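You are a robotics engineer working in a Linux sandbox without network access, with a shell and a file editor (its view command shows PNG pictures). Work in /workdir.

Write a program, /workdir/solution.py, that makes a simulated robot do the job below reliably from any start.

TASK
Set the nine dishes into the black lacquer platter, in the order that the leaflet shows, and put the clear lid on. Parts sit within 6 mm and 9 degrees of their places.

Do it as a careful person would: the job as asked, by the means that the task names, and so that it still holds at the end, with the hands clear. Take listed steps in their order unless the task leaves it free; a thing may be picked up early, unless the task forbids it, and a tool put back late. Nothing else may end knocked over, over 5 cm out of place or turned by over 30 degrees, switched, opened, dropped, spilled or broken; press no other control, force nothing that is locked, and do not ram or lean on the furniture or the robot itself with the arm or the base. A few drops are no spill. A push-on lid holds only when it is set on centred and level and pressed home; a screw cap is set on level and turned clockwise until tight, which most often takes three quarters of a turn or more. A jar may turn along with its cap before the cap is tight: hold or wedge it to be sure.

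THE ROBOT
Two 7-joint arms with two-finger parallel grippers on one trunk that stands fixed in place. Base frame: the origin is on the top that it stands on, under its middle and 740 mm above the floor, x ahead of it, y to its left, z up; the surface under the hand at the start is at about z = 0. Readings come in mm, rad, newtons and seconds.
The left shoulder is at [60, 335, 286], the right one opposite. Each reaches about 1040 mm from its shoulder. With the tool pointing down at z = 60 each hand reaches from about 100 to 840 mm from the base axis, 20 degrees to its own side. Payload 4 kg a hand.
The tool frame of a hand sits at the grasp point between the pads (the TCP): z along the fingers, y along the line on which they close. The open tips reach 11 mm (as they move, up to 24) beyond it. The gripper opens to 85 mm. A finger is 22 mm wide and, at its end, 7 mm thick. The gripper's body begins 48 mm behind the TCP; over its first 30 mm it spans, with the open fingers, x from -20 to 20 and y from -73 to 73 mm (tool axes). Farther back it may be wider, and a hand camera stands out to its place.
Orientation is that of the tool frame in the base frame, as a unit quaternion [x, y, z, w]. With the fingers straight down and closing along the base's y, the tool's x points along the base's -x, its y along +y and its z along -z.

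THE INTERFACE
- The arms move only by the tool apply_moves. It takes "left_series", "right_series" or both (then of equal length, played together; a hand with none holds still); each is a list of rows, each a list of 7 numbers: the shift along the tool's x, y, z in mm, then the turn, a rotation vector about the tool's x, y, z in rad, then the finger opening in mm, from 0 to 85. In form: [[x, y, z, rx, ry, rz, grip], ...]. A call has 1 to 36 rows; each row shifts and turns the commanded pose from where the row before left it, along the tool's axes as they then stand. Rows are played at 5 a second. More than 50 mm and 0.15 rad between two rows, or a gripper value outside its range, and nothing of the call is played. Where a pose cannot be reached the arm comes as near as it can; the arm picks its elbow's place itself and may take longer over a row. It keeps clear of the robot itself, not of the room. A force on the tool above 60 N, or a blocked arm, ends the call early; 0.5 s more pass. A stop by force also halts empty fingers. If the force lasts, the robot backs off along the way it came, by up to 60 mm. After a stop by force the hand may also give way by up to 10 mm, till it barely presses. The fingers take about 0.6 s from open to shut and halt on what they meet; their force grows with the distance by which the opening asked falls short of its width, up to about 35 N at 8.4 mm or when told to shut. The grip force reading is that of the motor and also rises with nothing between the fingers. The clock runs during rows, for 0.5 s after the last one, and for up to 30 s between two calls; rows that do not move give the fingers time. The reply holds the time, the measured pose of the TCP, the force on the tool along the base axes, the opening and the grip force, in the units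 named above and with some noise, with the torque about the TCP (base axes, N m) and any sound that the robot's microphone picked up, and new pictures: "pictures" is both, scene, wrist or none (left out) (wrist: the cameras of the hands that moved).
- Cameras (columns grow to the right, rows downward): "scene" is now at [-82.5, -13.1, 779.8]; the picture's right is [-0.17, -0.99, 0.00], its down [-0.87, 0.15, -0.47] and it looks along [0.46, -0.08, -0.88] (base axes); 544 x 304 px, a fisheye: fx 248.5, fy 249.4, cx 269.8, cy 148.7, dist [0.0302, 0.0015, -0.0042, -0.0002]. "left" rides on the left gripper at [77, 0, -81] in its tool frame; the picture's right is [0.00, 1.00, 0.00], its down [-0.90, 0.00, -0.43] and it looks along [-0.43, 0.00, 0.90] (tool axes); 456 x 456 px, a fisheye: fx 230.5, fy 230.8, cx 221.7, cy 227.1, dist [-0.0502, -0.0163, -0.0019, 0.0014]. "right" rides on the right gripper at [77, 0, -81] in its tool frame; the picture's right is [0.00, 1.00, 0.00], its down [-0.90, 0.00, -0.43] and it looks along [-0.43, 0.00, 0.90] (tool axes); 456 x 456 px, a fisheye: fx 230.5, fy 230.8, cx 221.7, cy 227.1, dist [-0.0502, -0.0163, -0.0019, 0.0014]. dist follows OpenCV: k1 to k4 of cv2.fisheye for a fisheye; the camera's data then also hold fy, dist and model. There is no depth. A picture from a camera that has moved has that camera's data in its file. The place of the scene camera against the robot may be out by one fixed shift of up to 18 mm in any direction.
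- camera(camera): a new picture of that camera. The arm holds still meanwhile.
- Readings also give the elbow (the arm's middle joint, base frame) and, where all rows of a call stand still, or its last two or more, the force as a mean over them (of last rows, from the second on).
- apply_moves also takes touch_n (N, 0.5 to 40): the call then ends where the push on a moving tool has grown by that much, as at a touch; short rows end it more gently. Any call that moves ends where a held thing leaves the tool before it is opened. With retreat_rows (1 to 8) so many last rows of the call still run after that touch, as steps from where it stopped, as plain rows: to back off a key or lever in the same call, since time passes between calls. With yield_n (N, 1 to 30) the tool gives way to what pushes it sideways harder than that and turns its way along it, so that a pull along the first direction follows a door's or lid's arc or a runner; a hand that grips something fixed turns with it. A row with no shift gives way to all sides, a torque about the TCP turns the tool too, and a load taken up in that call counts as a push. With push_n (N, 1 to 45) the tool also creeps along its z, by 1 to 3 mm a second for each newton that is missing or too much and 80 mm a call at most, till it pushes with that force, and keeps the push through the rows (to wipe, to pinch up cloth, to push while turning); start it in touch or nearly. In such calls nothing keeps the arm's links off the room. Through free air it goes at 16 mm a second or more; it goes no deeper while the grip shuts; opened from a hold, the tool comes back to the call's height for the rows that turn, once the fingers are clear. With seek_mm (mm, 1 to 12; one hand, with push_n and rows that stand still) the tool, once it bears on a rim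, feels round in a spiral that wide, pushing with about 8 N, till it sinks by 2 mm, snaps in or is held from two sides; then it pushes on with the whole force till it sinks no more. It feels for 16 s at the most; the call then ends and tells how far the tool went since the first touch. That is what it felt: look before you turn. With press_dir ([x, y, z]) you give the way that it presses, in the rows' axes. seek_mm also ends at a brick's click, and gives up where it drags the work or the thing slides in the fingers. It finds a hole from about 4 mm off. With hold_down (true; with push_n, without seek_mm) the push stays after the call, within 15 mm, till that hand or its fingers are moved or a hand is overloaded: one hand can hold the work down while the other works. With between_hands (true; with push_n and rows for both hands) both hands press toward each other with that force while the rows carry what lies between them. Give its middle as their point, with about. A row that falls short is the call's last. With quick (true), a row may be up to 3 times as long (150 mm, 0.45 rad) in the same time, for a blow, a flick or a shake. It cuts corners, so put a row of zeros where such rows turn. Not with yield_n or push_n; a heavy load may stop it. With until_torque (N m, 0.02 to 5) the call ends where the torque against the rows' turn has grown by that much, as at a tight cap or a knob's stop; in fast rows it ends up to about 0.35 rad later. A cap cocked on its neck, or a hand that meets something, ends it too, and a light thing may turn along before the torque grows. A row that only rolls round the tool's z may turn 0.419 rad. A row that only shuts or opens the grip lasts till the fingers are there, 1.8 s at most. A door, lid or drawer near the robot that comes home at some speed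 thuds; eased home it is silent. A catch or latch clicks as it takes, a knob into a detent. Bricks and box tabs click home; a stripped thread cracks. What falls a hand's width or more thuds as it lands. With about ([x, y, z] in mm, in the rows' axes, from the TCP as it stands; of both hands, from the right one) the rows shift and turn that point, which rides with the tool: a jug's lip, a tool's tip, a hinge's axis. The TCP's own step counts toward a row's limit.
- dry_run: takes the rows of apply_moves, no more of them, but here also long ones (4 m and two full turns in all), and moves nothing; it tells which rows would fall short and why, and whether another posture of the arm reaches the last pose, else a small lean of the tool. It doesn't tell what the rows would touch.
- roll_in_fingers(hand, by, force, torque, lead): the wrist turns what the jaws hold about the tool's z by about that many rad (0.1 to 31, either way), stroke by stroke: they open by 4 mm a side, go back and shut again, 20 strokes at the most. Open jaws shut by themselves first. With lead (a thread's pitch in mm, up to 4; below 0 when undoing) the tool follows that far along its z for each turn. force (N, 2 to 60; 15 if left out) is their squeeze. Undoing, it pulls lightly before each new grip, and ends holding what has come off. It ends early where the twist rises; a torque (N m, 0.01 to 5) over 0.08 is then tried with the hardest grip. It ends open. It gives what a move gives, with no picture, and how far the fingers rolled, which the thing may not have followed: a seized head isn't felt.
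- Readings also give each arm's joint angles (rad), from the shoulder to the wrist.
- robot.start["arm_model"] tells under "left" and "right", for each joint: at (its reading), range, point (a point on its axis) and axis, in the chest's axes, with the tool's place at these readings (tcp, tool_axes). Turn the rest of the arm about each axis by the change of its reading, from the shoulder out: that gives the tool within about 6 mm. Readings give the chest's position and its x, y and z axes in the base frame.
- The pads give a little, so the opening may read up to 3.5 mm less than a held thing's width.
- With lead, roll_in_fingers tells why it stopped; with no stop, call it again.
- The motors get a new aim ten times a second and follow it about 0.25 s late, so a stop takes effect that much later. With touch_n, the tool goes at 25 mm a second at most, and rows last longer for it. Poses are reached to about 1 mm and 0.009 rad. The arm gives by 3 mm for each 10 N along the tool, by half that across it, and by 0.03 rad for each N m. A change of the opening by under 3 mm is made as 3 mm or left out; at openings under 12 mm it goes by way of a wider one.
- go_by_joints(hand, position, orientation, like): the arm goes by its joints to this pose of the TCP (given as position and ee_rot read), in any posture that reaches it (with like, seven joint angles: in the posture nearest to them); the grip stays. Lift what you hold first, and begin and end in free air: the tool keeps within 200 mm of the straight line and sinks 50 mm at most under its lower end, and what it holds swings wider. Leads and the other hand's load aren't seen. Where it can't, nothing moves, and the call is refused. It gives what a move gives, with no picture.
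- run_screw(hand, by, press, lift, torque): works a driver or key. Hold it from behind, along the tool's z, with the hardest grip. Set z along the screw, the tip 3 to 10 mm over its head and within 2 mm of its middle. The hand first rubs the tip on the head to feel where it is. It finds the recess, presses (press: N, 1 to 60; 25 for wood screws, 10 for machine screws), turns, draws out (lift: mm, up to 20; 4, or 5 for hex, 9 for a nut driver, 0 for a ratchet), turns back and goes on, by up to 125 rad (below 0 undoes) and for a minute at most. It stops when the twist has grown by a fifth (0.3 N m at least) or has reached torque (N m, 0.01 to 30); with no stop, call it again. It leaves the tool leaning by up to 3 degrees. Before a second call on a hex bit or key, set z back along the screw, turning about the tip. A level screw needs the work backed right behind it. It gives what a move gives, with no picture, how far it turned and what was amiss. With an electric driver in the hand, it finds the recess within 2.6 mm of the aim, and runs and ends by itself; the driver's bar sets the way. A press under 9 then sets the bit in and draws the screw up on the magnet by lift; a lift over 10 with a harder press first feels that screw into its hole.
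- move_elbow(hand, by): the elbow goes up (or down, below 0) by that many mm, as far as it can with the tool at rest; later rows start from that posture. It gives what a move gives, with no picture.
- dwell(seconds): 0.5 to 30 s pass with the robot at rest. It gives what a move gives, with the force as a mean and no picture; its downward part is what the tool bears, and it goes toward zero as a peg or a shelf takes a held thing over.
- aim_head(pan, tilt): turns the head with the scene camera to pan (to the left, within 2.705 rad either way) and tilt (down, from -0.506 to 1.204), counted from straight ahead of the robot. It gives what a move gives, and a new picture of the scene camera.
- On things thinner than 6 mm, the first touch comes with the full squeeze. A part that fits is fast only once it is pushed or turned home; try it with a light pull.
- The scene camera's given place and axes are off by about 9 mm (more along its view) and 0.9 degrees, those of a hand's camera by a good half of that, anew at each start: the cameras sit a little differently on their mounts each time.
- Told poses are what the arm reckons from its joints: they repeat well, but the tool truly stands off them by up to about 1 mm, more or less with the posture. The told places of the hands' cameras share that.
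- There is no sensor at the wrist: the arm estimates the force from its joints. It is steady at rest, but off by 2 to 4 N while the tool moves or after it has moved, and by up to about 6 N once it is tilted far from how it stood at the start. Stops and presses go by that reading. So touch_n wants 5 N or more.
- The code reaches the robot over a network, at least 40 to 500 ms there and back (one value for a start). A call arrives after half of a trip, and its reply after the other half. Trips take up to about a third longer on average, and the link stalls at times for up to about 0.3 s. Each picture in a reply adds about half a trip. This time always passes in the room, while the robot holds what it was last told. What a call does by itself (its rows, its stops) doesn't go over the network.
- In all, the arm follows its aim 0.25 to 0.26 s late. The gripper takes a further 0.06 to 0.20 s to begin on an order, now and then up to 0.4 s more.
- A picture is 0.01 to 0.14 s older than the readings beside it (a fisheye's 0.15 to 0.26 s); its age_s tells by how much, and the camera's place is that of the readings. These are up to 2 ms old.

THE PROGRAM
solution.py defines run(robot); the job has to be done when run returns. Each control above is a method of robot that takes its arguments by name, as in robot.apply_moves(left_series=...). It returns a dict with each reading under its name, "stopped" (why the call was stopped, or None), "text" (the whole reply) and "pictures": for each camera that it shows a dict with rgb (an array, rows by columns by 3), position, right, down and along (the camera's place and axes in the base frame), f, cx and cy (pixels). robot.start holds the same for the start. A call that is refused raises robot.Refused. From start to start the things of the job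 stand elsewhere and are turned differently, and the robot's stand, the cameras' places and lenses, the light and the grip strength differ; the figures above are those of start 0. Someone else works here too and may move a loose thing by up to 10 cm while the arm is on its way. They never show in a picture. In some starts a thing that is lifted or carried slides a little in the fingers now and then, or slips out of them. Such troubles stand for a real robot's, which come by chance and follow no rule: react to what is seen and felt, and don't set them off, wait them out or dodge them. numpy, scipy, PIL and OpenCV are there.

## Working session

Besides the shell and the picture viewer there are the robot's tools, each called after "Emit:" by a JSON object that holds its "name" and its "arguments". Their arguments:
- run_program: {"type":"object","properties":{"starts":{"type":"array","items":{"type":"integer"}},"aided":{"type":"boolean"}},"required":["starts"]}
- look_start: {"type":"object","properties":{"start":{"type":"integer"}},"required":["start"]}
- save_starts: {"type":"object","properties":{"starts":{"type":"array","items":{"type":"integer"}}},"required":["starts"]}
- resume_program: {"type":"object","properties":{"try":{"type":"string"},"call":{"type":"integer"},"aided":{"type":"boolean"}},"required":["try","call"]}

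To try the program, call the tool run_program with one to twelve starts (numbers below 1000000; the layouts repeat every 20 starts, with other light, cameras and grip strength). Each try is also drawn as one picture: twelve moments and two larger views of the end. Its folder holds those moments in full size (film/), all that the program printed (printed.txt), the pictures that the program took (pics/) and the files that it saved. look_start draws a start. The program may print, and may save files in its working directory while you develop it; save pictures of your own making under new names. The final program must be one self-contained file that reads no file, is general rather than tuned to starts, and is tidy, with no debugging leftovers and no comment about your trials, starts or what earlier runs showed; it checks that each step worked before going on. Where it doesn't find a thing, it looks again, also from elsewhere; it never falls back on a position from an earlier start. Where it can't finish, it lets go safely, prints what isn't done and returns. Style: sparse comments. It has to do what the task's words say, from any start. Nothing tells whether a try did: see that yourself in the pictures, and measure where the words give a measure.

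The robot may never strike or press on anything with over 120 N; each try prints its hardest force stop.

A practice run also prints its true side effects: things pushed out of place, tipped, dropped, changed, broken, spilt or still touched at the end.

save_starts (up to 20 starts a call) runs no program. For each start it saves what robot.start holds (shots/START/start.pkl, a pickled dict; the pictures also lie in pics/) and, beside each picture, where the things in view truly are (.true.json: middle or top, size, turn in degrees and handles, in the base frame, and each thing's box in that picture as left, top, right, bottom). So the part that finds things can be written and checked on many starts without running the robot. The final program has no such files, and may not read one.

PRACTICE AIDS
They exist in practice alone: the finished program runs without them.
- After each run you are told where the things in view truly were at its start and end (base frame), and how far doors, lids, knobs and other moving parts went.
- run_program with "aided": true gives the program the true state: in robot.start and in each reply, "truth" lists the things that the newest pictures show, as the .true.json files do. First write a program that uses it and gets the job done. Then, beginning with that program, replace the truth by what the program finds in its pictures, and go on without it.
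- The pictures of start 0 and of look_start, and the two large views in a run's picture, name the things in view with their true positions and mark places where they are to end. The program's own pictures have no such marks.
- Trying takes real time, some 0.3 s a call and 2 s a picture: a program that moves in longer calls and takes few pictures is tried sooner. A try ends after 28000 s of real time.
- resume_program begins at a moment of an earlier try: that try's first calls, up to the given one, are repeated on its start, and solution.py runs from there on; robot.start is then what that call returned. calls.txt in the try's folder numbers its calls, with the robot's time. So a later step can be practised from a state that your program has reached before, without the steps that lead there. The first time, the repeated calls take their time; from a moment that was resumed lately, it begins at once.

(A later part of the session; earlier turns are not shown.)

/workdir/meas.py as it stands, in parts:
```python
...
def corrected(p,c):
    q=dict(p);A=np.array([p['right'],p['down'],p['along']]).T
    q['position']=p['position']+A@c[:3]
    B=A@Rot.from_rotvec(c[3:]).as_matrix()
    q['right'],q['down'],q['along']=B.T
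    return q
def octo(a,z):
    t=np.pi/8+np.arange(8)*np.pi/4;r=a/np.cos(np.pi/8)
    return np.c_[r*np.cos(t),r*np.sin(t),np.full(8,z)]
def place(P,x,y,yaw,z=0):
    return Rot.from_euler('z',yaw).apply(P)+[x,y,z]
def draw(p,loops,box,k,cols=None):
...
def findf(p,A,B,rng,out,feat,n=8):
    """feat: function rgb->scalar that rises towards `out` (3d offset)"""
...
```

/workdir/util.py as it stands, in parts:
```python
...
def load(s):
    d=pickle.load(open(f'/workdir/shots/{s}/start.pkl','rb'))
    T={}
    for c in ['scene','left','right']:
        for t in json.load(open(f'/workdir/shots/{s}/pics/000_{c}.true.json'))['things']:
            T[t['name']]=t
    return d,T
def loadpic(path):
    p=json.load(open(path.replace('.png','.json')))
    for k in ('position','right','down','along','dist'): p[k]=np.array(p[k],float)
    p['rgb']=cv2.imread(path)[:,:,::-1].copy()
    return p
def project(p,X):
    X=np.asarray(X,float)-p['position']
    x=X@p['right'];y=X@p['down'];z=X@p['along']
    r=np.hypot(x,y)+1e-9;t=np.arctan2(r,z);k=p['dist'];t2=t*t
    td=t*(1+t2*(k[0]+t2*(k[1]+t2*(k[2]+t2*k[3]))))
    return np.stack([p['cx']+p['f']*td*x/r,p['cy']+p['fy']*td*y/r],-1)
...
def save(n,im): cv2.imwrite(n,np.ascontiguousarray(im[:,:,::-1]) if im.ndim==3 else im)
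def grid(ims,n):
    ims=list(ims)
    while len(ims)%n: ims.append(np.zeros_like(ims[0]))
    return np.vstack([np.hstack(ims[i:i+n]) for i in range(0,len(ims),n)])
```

View /workdir/v/a.png

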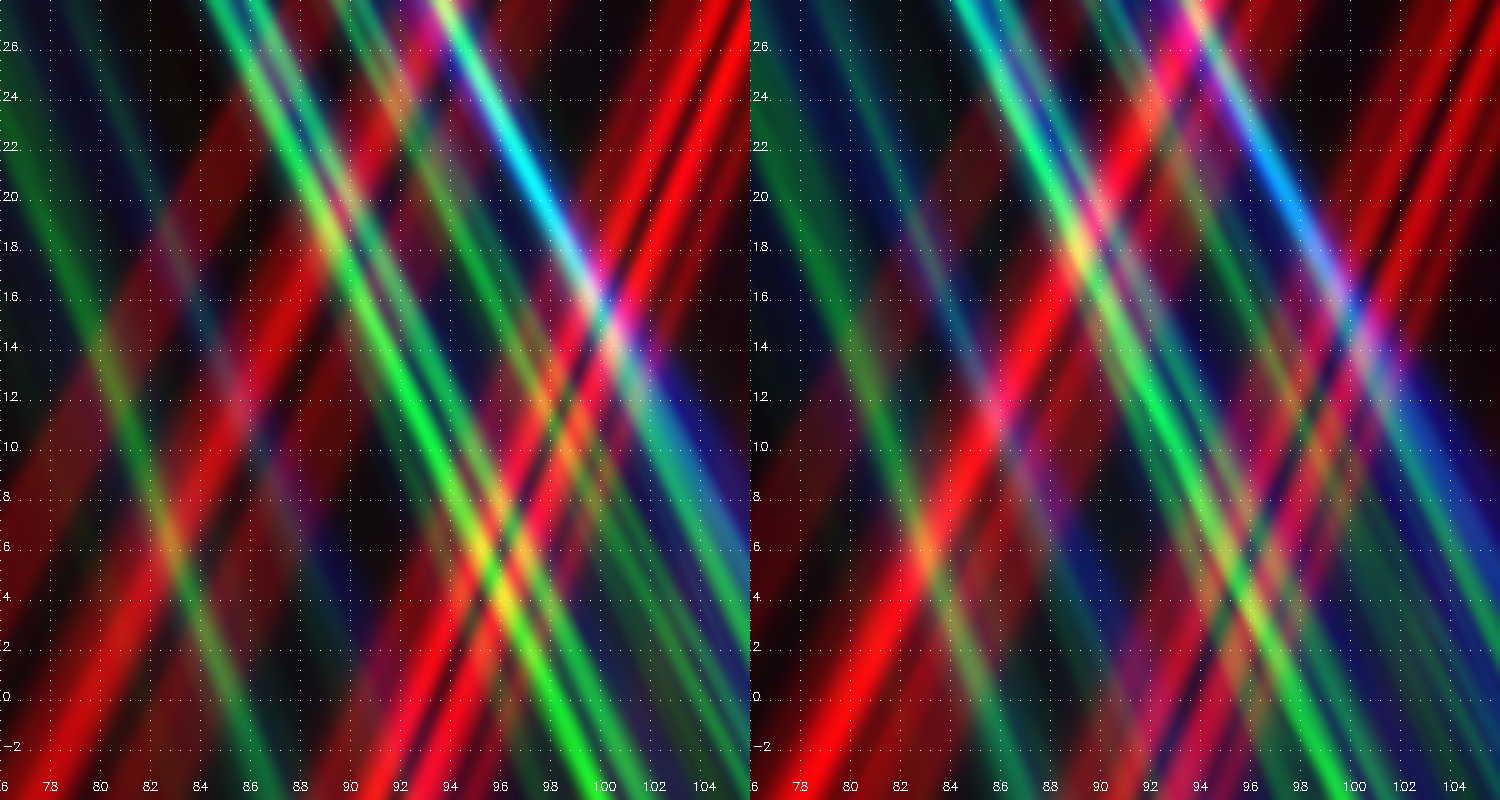

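```bash
cd /workdir; cat > m1.py <<'E'
from meas import *
np.set_printoptions(suppress=True,linewidth=200)
L=pickle.load(open('runs/004_start0/log1.pkl','rb'))
P=[(l[0],l[2]['pictures']['right']) for l in L if l[0][0] in 'pd']+[(l[0],l[2]['pictures']['right']) for l in L if l[0]=='g85']
def loops(v):
    x,y,yaw=v[6:9]
    return [place(octo(a,z),x,y,yaw) for a,z in v[9:].reshape(-1,2)]
c0=np.array([-0.0866,6.0295,-10.1191,-0.0077,0.0009,0.0023])
v=np.r_[c0,317,-89.6,np.radians(2),99,17.5,87.5,24,87.5,8,92,24,92,17.5,99,5]
V0=v.copy()
G=lambda c:c[:,1];nR=lambda c:-c[:,0];nRG=lambda c:c[:,1]-c[:,0];nG=lambda c:-c[:,1]
def segs(v,p,tag,stage):
    ls=loops(v);out=[]
    for k in range(8):
        m=(ls[0][k]+ls[0][(k+1)%8])/2;n=m-np.r_[v[6:8],m[2]];n/=np.linalg.norm(n)
        d=(p['position']-m)@n/(p['position'][2]-20)
        uv=project(p,m)
        if np.hypot(*(uv-225))>205 or (uv[1]>250 and abs(uv[0]-222)>60): continue
        use=[]
        if -.85<d<-.1: use+=[(0,G)]
        if d<-1.2: use+=[(3,G)]
        if d<-.25: use+=[(2,nR),(1,G)]
        if d>.15: use+=[(5,G),(1,nRG)]
        if d>.4: use+=[(4,G),(3,nG)]
        for j,f in use:
            for t in (.1,.37,.63): out.append((j,k,t,f,n))
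    return out
if __name__=='__main__':
  for it,rng in enumerate((2,1.5,1.5,1.5,1.5)):
    obs=[];S=[];ls=loops(v)
    for tag,p in P:
        q=corrected(p,v[:6]);sg=segs(v,q,tag,int(it>2));S.append(sg)
        obs.append([findf(q,ls[j][k]+t*(ls[j][(k+1)%8]-ls[j][k]),ls[j][k]+(t+.27)*(ls[j][(k+1)%8]-ls[j][k]),rng,n,f) for j,k,t,f,n in sg])
    def res(w):
        r=[];ls=loops(w)
        for (tag,p),ob,sg in zip(P,obs,S):
            if not sg: continue
            M=[ls[j][k]+(t+.135)*(ls[j][(k+1)%8]-ls[j][k]) for j,k,t,f,n in sg]
            uv=project(corrected(p,w[:6]),np.array(M))
            r+= [((u-o[0])@o[1])*o[2] for u,o in zip(uv,ob)]
        return np.r_[r,(w[12]-24)*100,(w-V0)*.01]
    s=least_squares(res,v,loss='soft_l1',f_scale=.3,x_scale=[1,1,1,.01,.01,.01,1,1,.01]+[1]*12);v=s.x
    print(rng,v[:9].round(3),v[9:].round(2),np.median(abs(s.fun)))
  np.save('v1.npy',v)
  save('v/a.png',np.vstack([np.hstack([draw(corrected(P[i][1],v[:6]),loops(v),b,6) for i,b in ((1,(220,10,150,135)),(22,(290,130,150,135)))]),np.hstack([draw(corrected(P[i][1],v[:6]),loops(v),(140,200,150,80),6) for i in (2,5)])]))
E
python3 m1.py
```

```text
2 [ -0.326   5.374  -9.764  -0.008   0.002   0.003 317.014 -89.596   0.032] [98.46 18.31 87.   24.   86.97  8.58 92.1  23.47 91.07 13.74 98.86  4.46] 0.20697618620690109
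1.5 [ -0.213   5.219  -9.881  -0.009   0.001   0.003 317.015 -89.6     0.032] [98.44 18.4  87.02 24.   86.87  8.86 92.26 23.74 90.32 12.03 99.03  4.77] 0.19898124528603203
1.5 [ -0.22    5.235  -9.877  -0.009   0.001   0.003 317.016 -89.6     0.032] [98.43 18.42 87.02 24.   86.86  8.87 92.26 23.76 90.56 12.48 99.02  4.76] 0.19801959319620702
1.5 [ -0.217   5.23   -9.878  -0.009   0.001   0.003 317.015 -89.6     0.032] [98.43 18.42 87.02 24.   86.86  8.87 92.28 23.78 90.29 11.92 99.02  4.76] 0.19629302381395328
1.5 [ -0.217   5.235  -9.875  -0.009   0.001   0.003 317.016 -89.6     0.032] [98.43 18.41 87.02 24.   86.86  8.87 92.28 23.77 90.55 12.47 99.02  4.75] 0.19728117487712304
```

View /workdir/v/a.png

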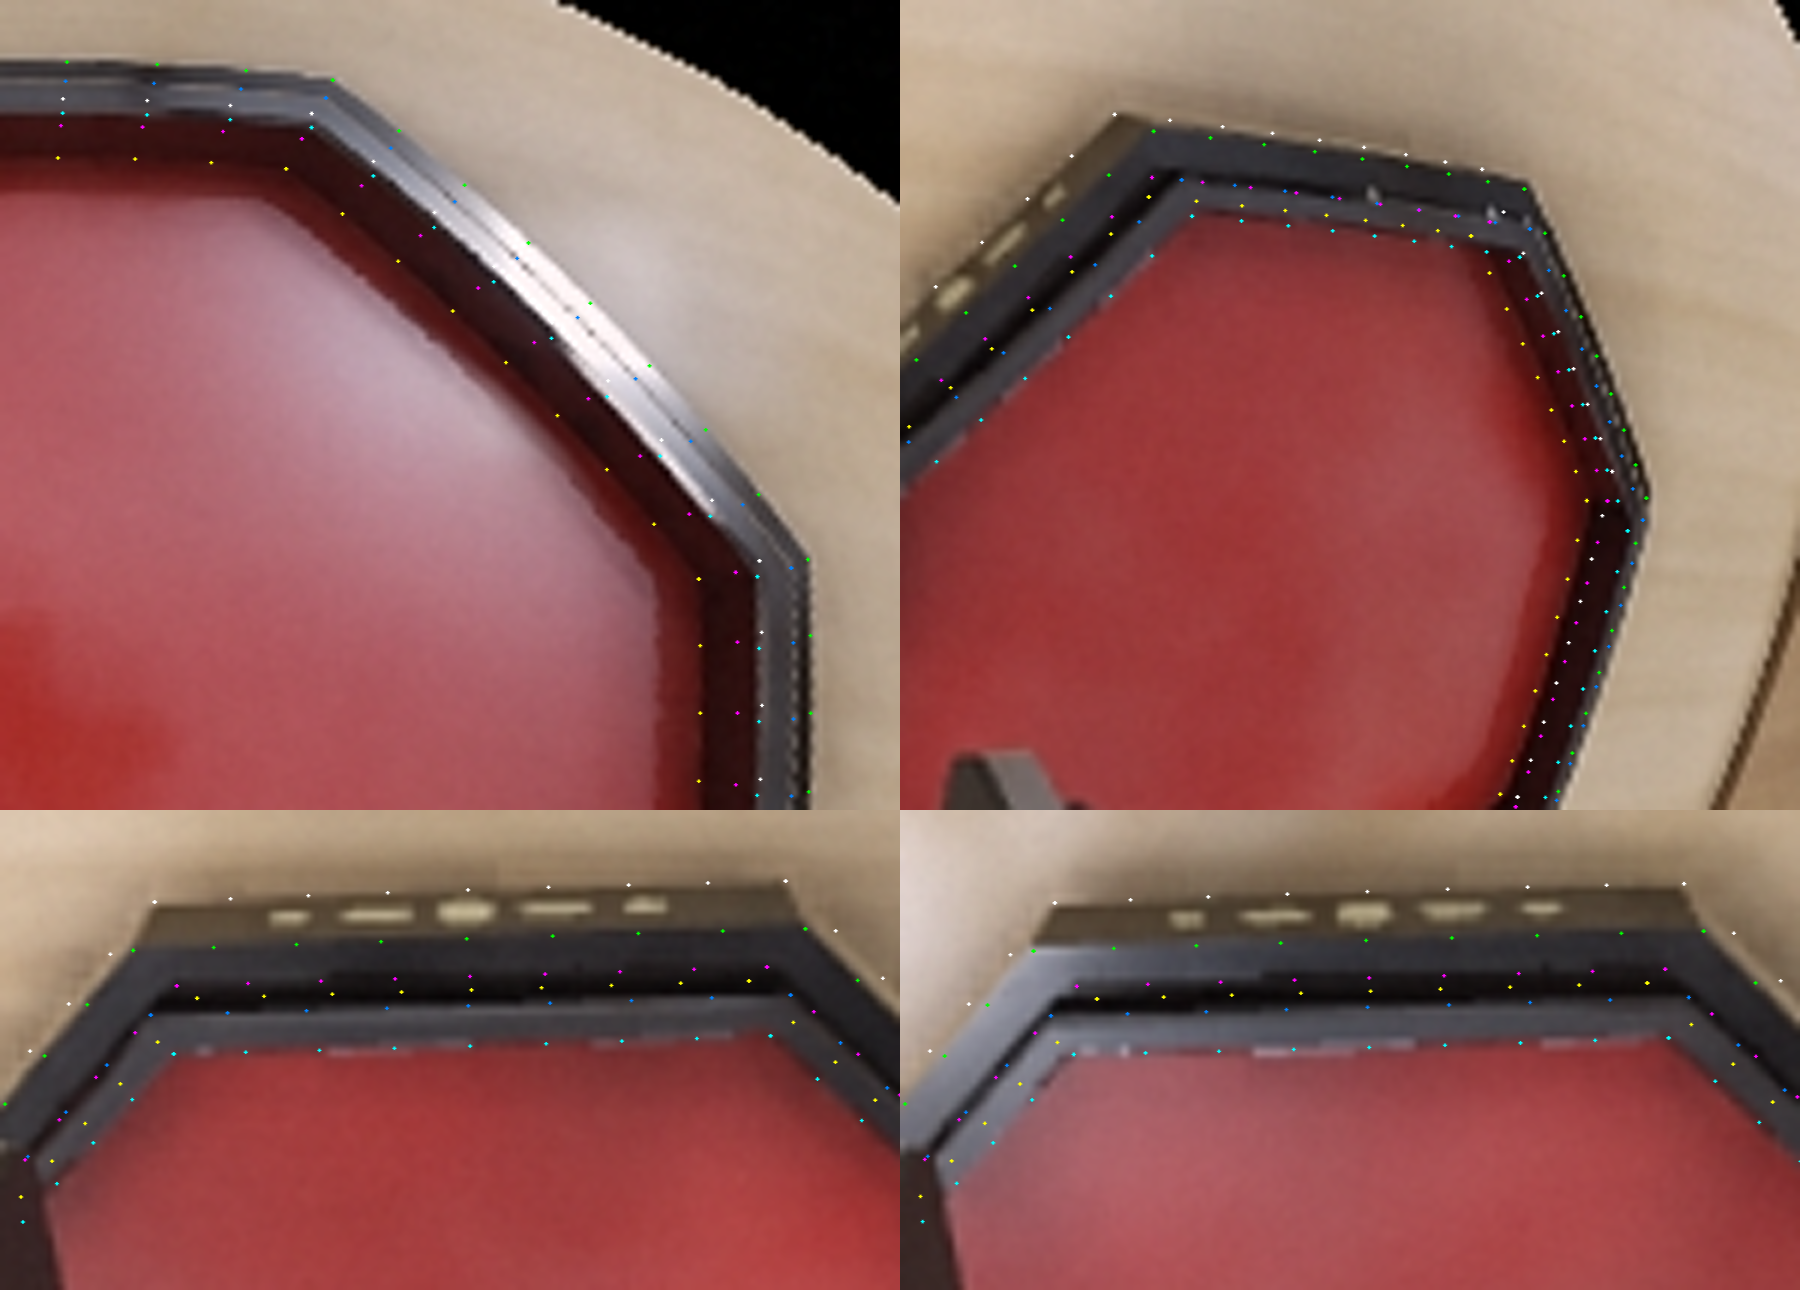

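```bash
cd /workdir; cat > m3.py <<'E'
from meas import *
import glob
np.set_printoptions(suppress=True,linewidth=200)
L=pickle.load(open('runs/004_start0/log1.pkl','rb'))
P=[l[2]['pictures']['right'] for l in L if l[0]=='dish']+[loadpic(f'runs/003_start0/pics/{n}_right.png') for n in ('032','037','042')]
c=np.load('v1.npy')[:6]
P=[corrected(p,c) for p in P]
def trap(w,d,ins,z,tn=np.tan(np.pi/8)):
    s=ins*np.hypot(1,tn)
    y1=d/2-ins;y0=-d/2+ins
    h=lambda y:w/2-(d/2-y)*tn-s
    return np.array([[h(y1),y1,z],[-h(y1),y1,z],[-h(y0),y0,z],[h(y0),y0,z]])
v=np.array([238,-276,np.radians(-89),42, 278,-472,np.radians(-174),42, 239,-369,np.radians(-89),56, 70,56,2.5,29,2.5,np.tan(np.pi/8)])
def loops(v):
    w,d,t,a,t2,tn=v[12:]
    o=[]
    for i in (0,4):
        o+=[place(trap(w,d,k,z,tn),*v[i:i+3],v[i+3]) for k,z in((0,0),(t,0))]
    o+=[place(octo(a-k,0),*v[8:12]) for k in (0,t2)]
    return o
R=lambda c:c[:,0]-c[:,1];nR=lambda c:c[:,1]-c[:,0]
for rng in (3,2,1.5,1.5):
    ls=loops(v);obs=[]
    for i,p in enumerate(P):
        for j,l in enumerate(ls):
            ce=l.mean(0);uv=project(p,ce)
            if np.hypot(*(uv-225))>170 or uv[1]>250: continue
            for k in range(len(l)):
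                a,b=l[k],l[(k+1)%len(l)];n=np.cross(b-a,[0,0,1]);n/=np.linalg.norm(n)
                if j%2==0 and (p['position']-a)@n>-5: continue
                for t in (.15,.5):
                    o=findf(p,a+t*(b-a),a+(t+.35)*(b-a),rng,n,(lambda c:c[:,0]) if j%2 else nR)
                    if o[2]: obs.append((i,j,k,t+.175,o[0],o[1]))
    def res(w):
        ls=loops(w)
        return np.array([(project(P[i],ls[j][k]+t*(ls[j][(k+1)%len(ls[j])]-ls[j][k]))-u)@n for i,j,k,t,u,n in obs])
    s=least_squares(res,v,loss='soft_l1',f_scale=.3);v=s.x
    print(v.round(2),np.median(abs(s.fun)),len(obs))
ims=[]
for i,j in ((7,0),(8,4),(9,2),(1,0),(3,4),(5,2)):
    u=project(P[i],ls[j].mean(0)).astype(int);ims.append(draw(P[i],ls,(max(u[0]-60,0),max(u[1]-60,0),120,120),5))
save('v/a.png',grid(ims,3))
P=[corrected(l[2]['pictures']['right'],c) for l in L if l[0]=='lid']
ims=[]
for p in P:
    u=project(p,[464,-434,75]).astype(int);ims.append(cv2.resize(p['rgb'][u[1]-30:u[1]+30,u[0]-30:u[0]+30],None,fx=10,fy=10,interpolation=cv2.INTER_CUBIC))
save('v/b.png',grid(ims,3))
E
python3 m3.py
```

```text
[ 238.35 -275.3    -1.56   42.09  277.43 -471.04   -3.03   43.34  239.2  -368.34   -1.56   57.08   70.59   56.05    2.72   29.14    2.69    0.41] 0.32321992743730754 283
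[ 238.36 -275.28   -1.56   42.07  277.44 -471.05   -3.03   43.34  239.18 -368.39   -1.56   57.13   70.58   56.05    2.72   29.17    2.74    0.41] 0.32110801789285426 278
[ 238.35 -275.28   -1.56   42.09  277.42 -471.05   -3.03   43.39  239.17 -368.41   -1.56   57.18   70.5    56.04    2.73   29.16    2.74    0.41] 0.3075916731771658 277
[ 238.35 -275.28   -1.56   42.09  277.42 -471.05   -3.03   43.39  239.17 -368.41   -1.56   57.19   70.51   56.05    2.73   29.16    2.74    0.41] 0.30638557142797407 277
```

View /workdir/v/a.png

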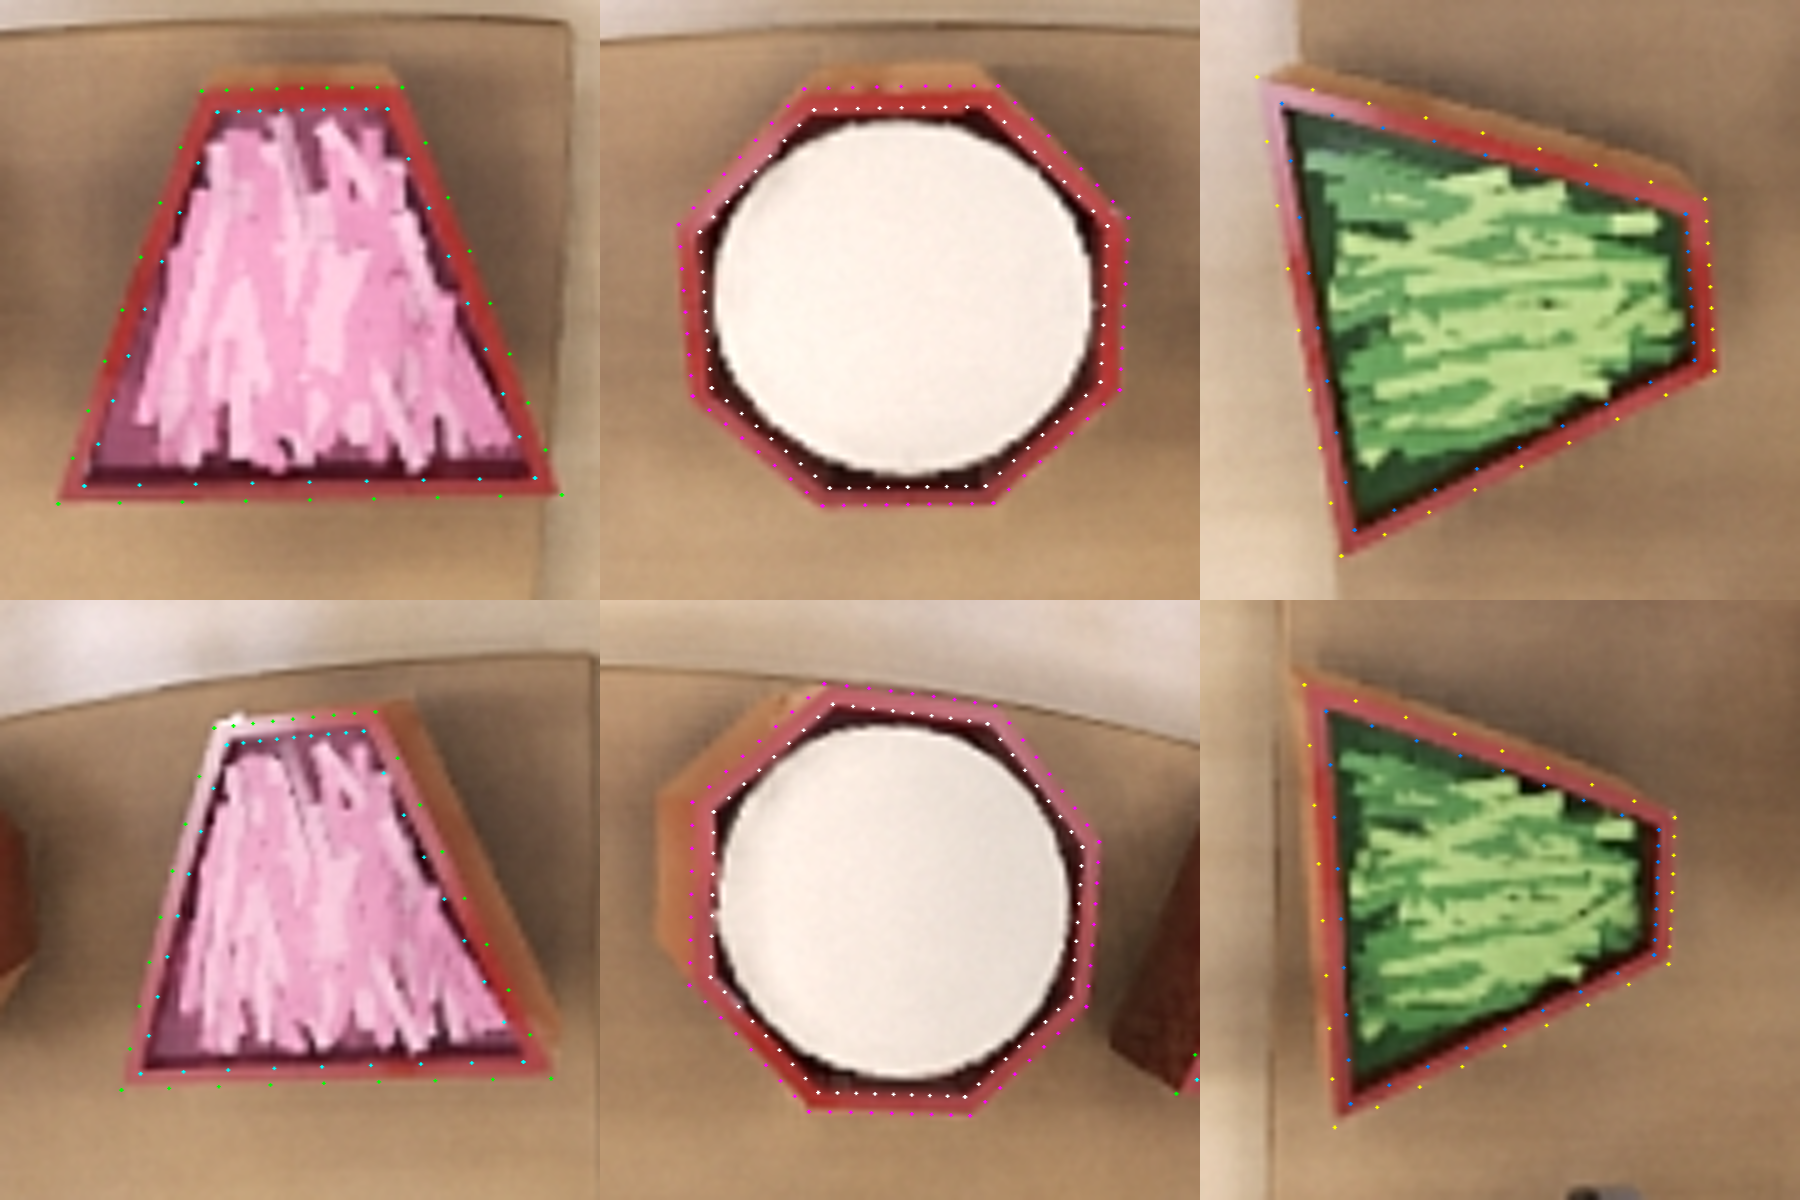

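View /workdir/v/b.png

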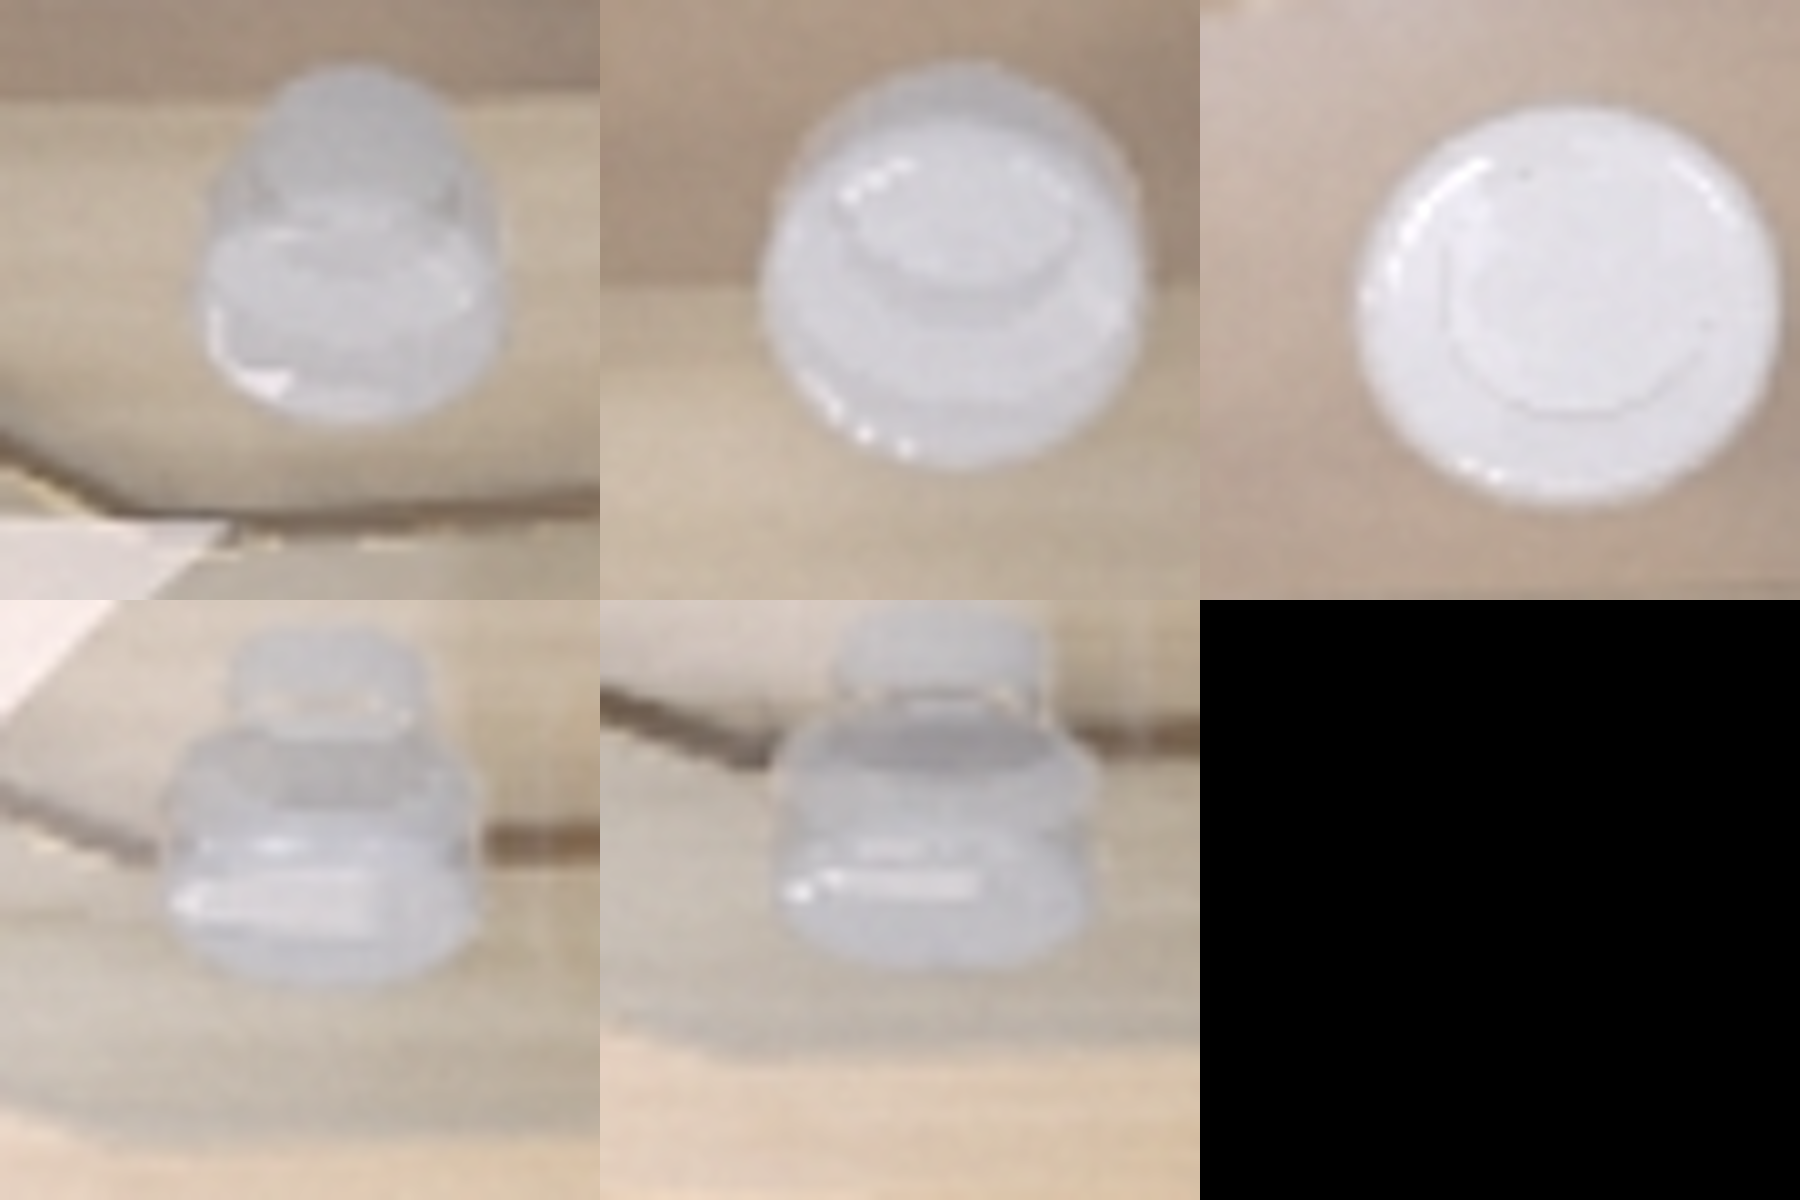

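```bash
cd /workdir; cat > m4.py <<'E'
from meas import *
np.set_printoptions(suppress=True,linewidth=200)
L=pickle.load(open('runs/004_start0/log1.pkl','rb'))
c=np.load('v1.npy')[:6]
P=[corrected(l[2]['pictures']['right'],c) for l in L if l[0]=='lid']+[corrected(loadpic('runs/003_start0/pics/047_right.png'),c)]
v=np.array([462,-432,41-34.5,-0.0,0.0,np.radians(8),98,48,96,1.5])
def pose(v): return Rot.from_rotvec([v[3],v[4],0])*Rot.from_euler('z',v[5]),v[:3]
def loops(v):
    R,t=pose(v)
    return [R.apply(o)+t for o in (octo(v[6],v[7]),octo(v[8],v[9]))]
v[3]=.04;v[4]=.05;v[0]-=2;v[1]+=1
def meas(p,A,B,rng,n3,kind):
    if kind==0: return findf(p,A,B,rng,n3,lambda c:(c[:,0]-c[:,2])*3)
    t=np.linspace(0,1,10)[:,None]
    uv=project(p,A+t*(B-A));d=uv[-1]-uv[0];d/=np.linalg.norm(d);nr=np.array([d[1],-d[0]])
    s=np.arange(-rng-1,rng+1.01,.25);q=(uv[:,None]+s[None,:,None]*nr).astype(np.float32)
    im=cv2.remap(p['rgb'].astype(np.float32),q[...,0],q[...,1],cv2.INTER_CUBIC).mean(0)
    g=gaussian_filter1d(im[:,2],3,order=2);i=4+np.argmax(g[4:-4])
    return project(p,(A+B)/2)+s[i]*nr,nr,g[i]>.1
for rng in (6,4,3,2,1.5):
    ls=loops(v);obs=[]
    for i,p in enumerate(P):
        for j,l in enumerate(ls):
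            for k in range(8):
                a,b=l[k],l[(k+1)%8];n=np.cross(b-a,[0,0,1]);n/=np.linalg.norm(n)
                if j==0 and (p['position']-a)@n>-15: continue
                for t in (.15,.5):
                    o=meas(p,a+t*(b-a),a+(t+.35)*(b-a),rng,n,j)
                    if o[2] and (o[0][1]<255 or abs(o[0][0]-222)<60): obs.append((i,j,k,t+.175,o[0],o[1]))
    def res(w):
        ls=loops(w)
        return np.r_[[(project(P[i],ls[j][k]+t*(ls[j][(k+1)%8]-ls[j][k]))-u)@n for i,j,k,t,u,n in obs],(w[9]-1.5)*10]
    s=least_squares(res,v,loss='cauchy',f_scale=rng/5);v=s.x
    print(v.round(3),np.median(abs(s.fun)),len(obs))
R,t=pose(v);th=np.linspace(0,2*np.pi,4,endpoint=False)
def circ(r,z):
    th=np.linspace(0,2*np.pi,24,endpoint=False);return R.apply(np.c_[r*np.cos(th),r*np.sin(th),z+0*th])+t
ims=[]
for p in P:
    u=project(p,R.apply([0,0,60])+t).astype(int)
    im=draw(p,[],(u[0]-30,u[1]-30,60,60),10)
    for cc,col in ((circ(12,69),(255,0,0)),(circ(12,58),(0,160,0)),(circ(8,v[7]),(0,0,255))):
        for q in (project(p,cc)-u+30.5)*10: cv2.circle(im,(int(q[0]),int(q[1])),2,col,-1)
    ims.append(im)
save('v/b.png',grid(ims,3))
save('v/a.png',grid([draw(P[i],ls,b,3) for i,b in ((1,(80,50,280,260)),(2,(80,0,280,260)),(3,(80,50,280,260)),(0,(80,100,280,260)))],2))
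E
python3 m4.py
```

```text
[ 460.316 -429.161    8.953    0.025    0.045    0.136   97.305   42.641   98.247    1.5  ] 0.3986775485512622 164
[ 460.365 -429.186    8.963    0.025    0.045    0.135   97.34    42.497   98.237    1.5  ] 0.4539531553315827 164
[ 460.371 -429.201    8.813    0.025    0.044    0.134   97.343   42.582   98.321    1.5  ] 0.3827107039014148 164
[ 460.374 -429.167    8.782    0.024    0.043    0.134   97.31    42.587   98.343    1.5  ] 0.4161543349467818 164
[ 460.372 -429.138    8.619    0.025    0.042    0.132   97.307   42.619   98.338    1.5  ] 0.38267672842721545 163
```

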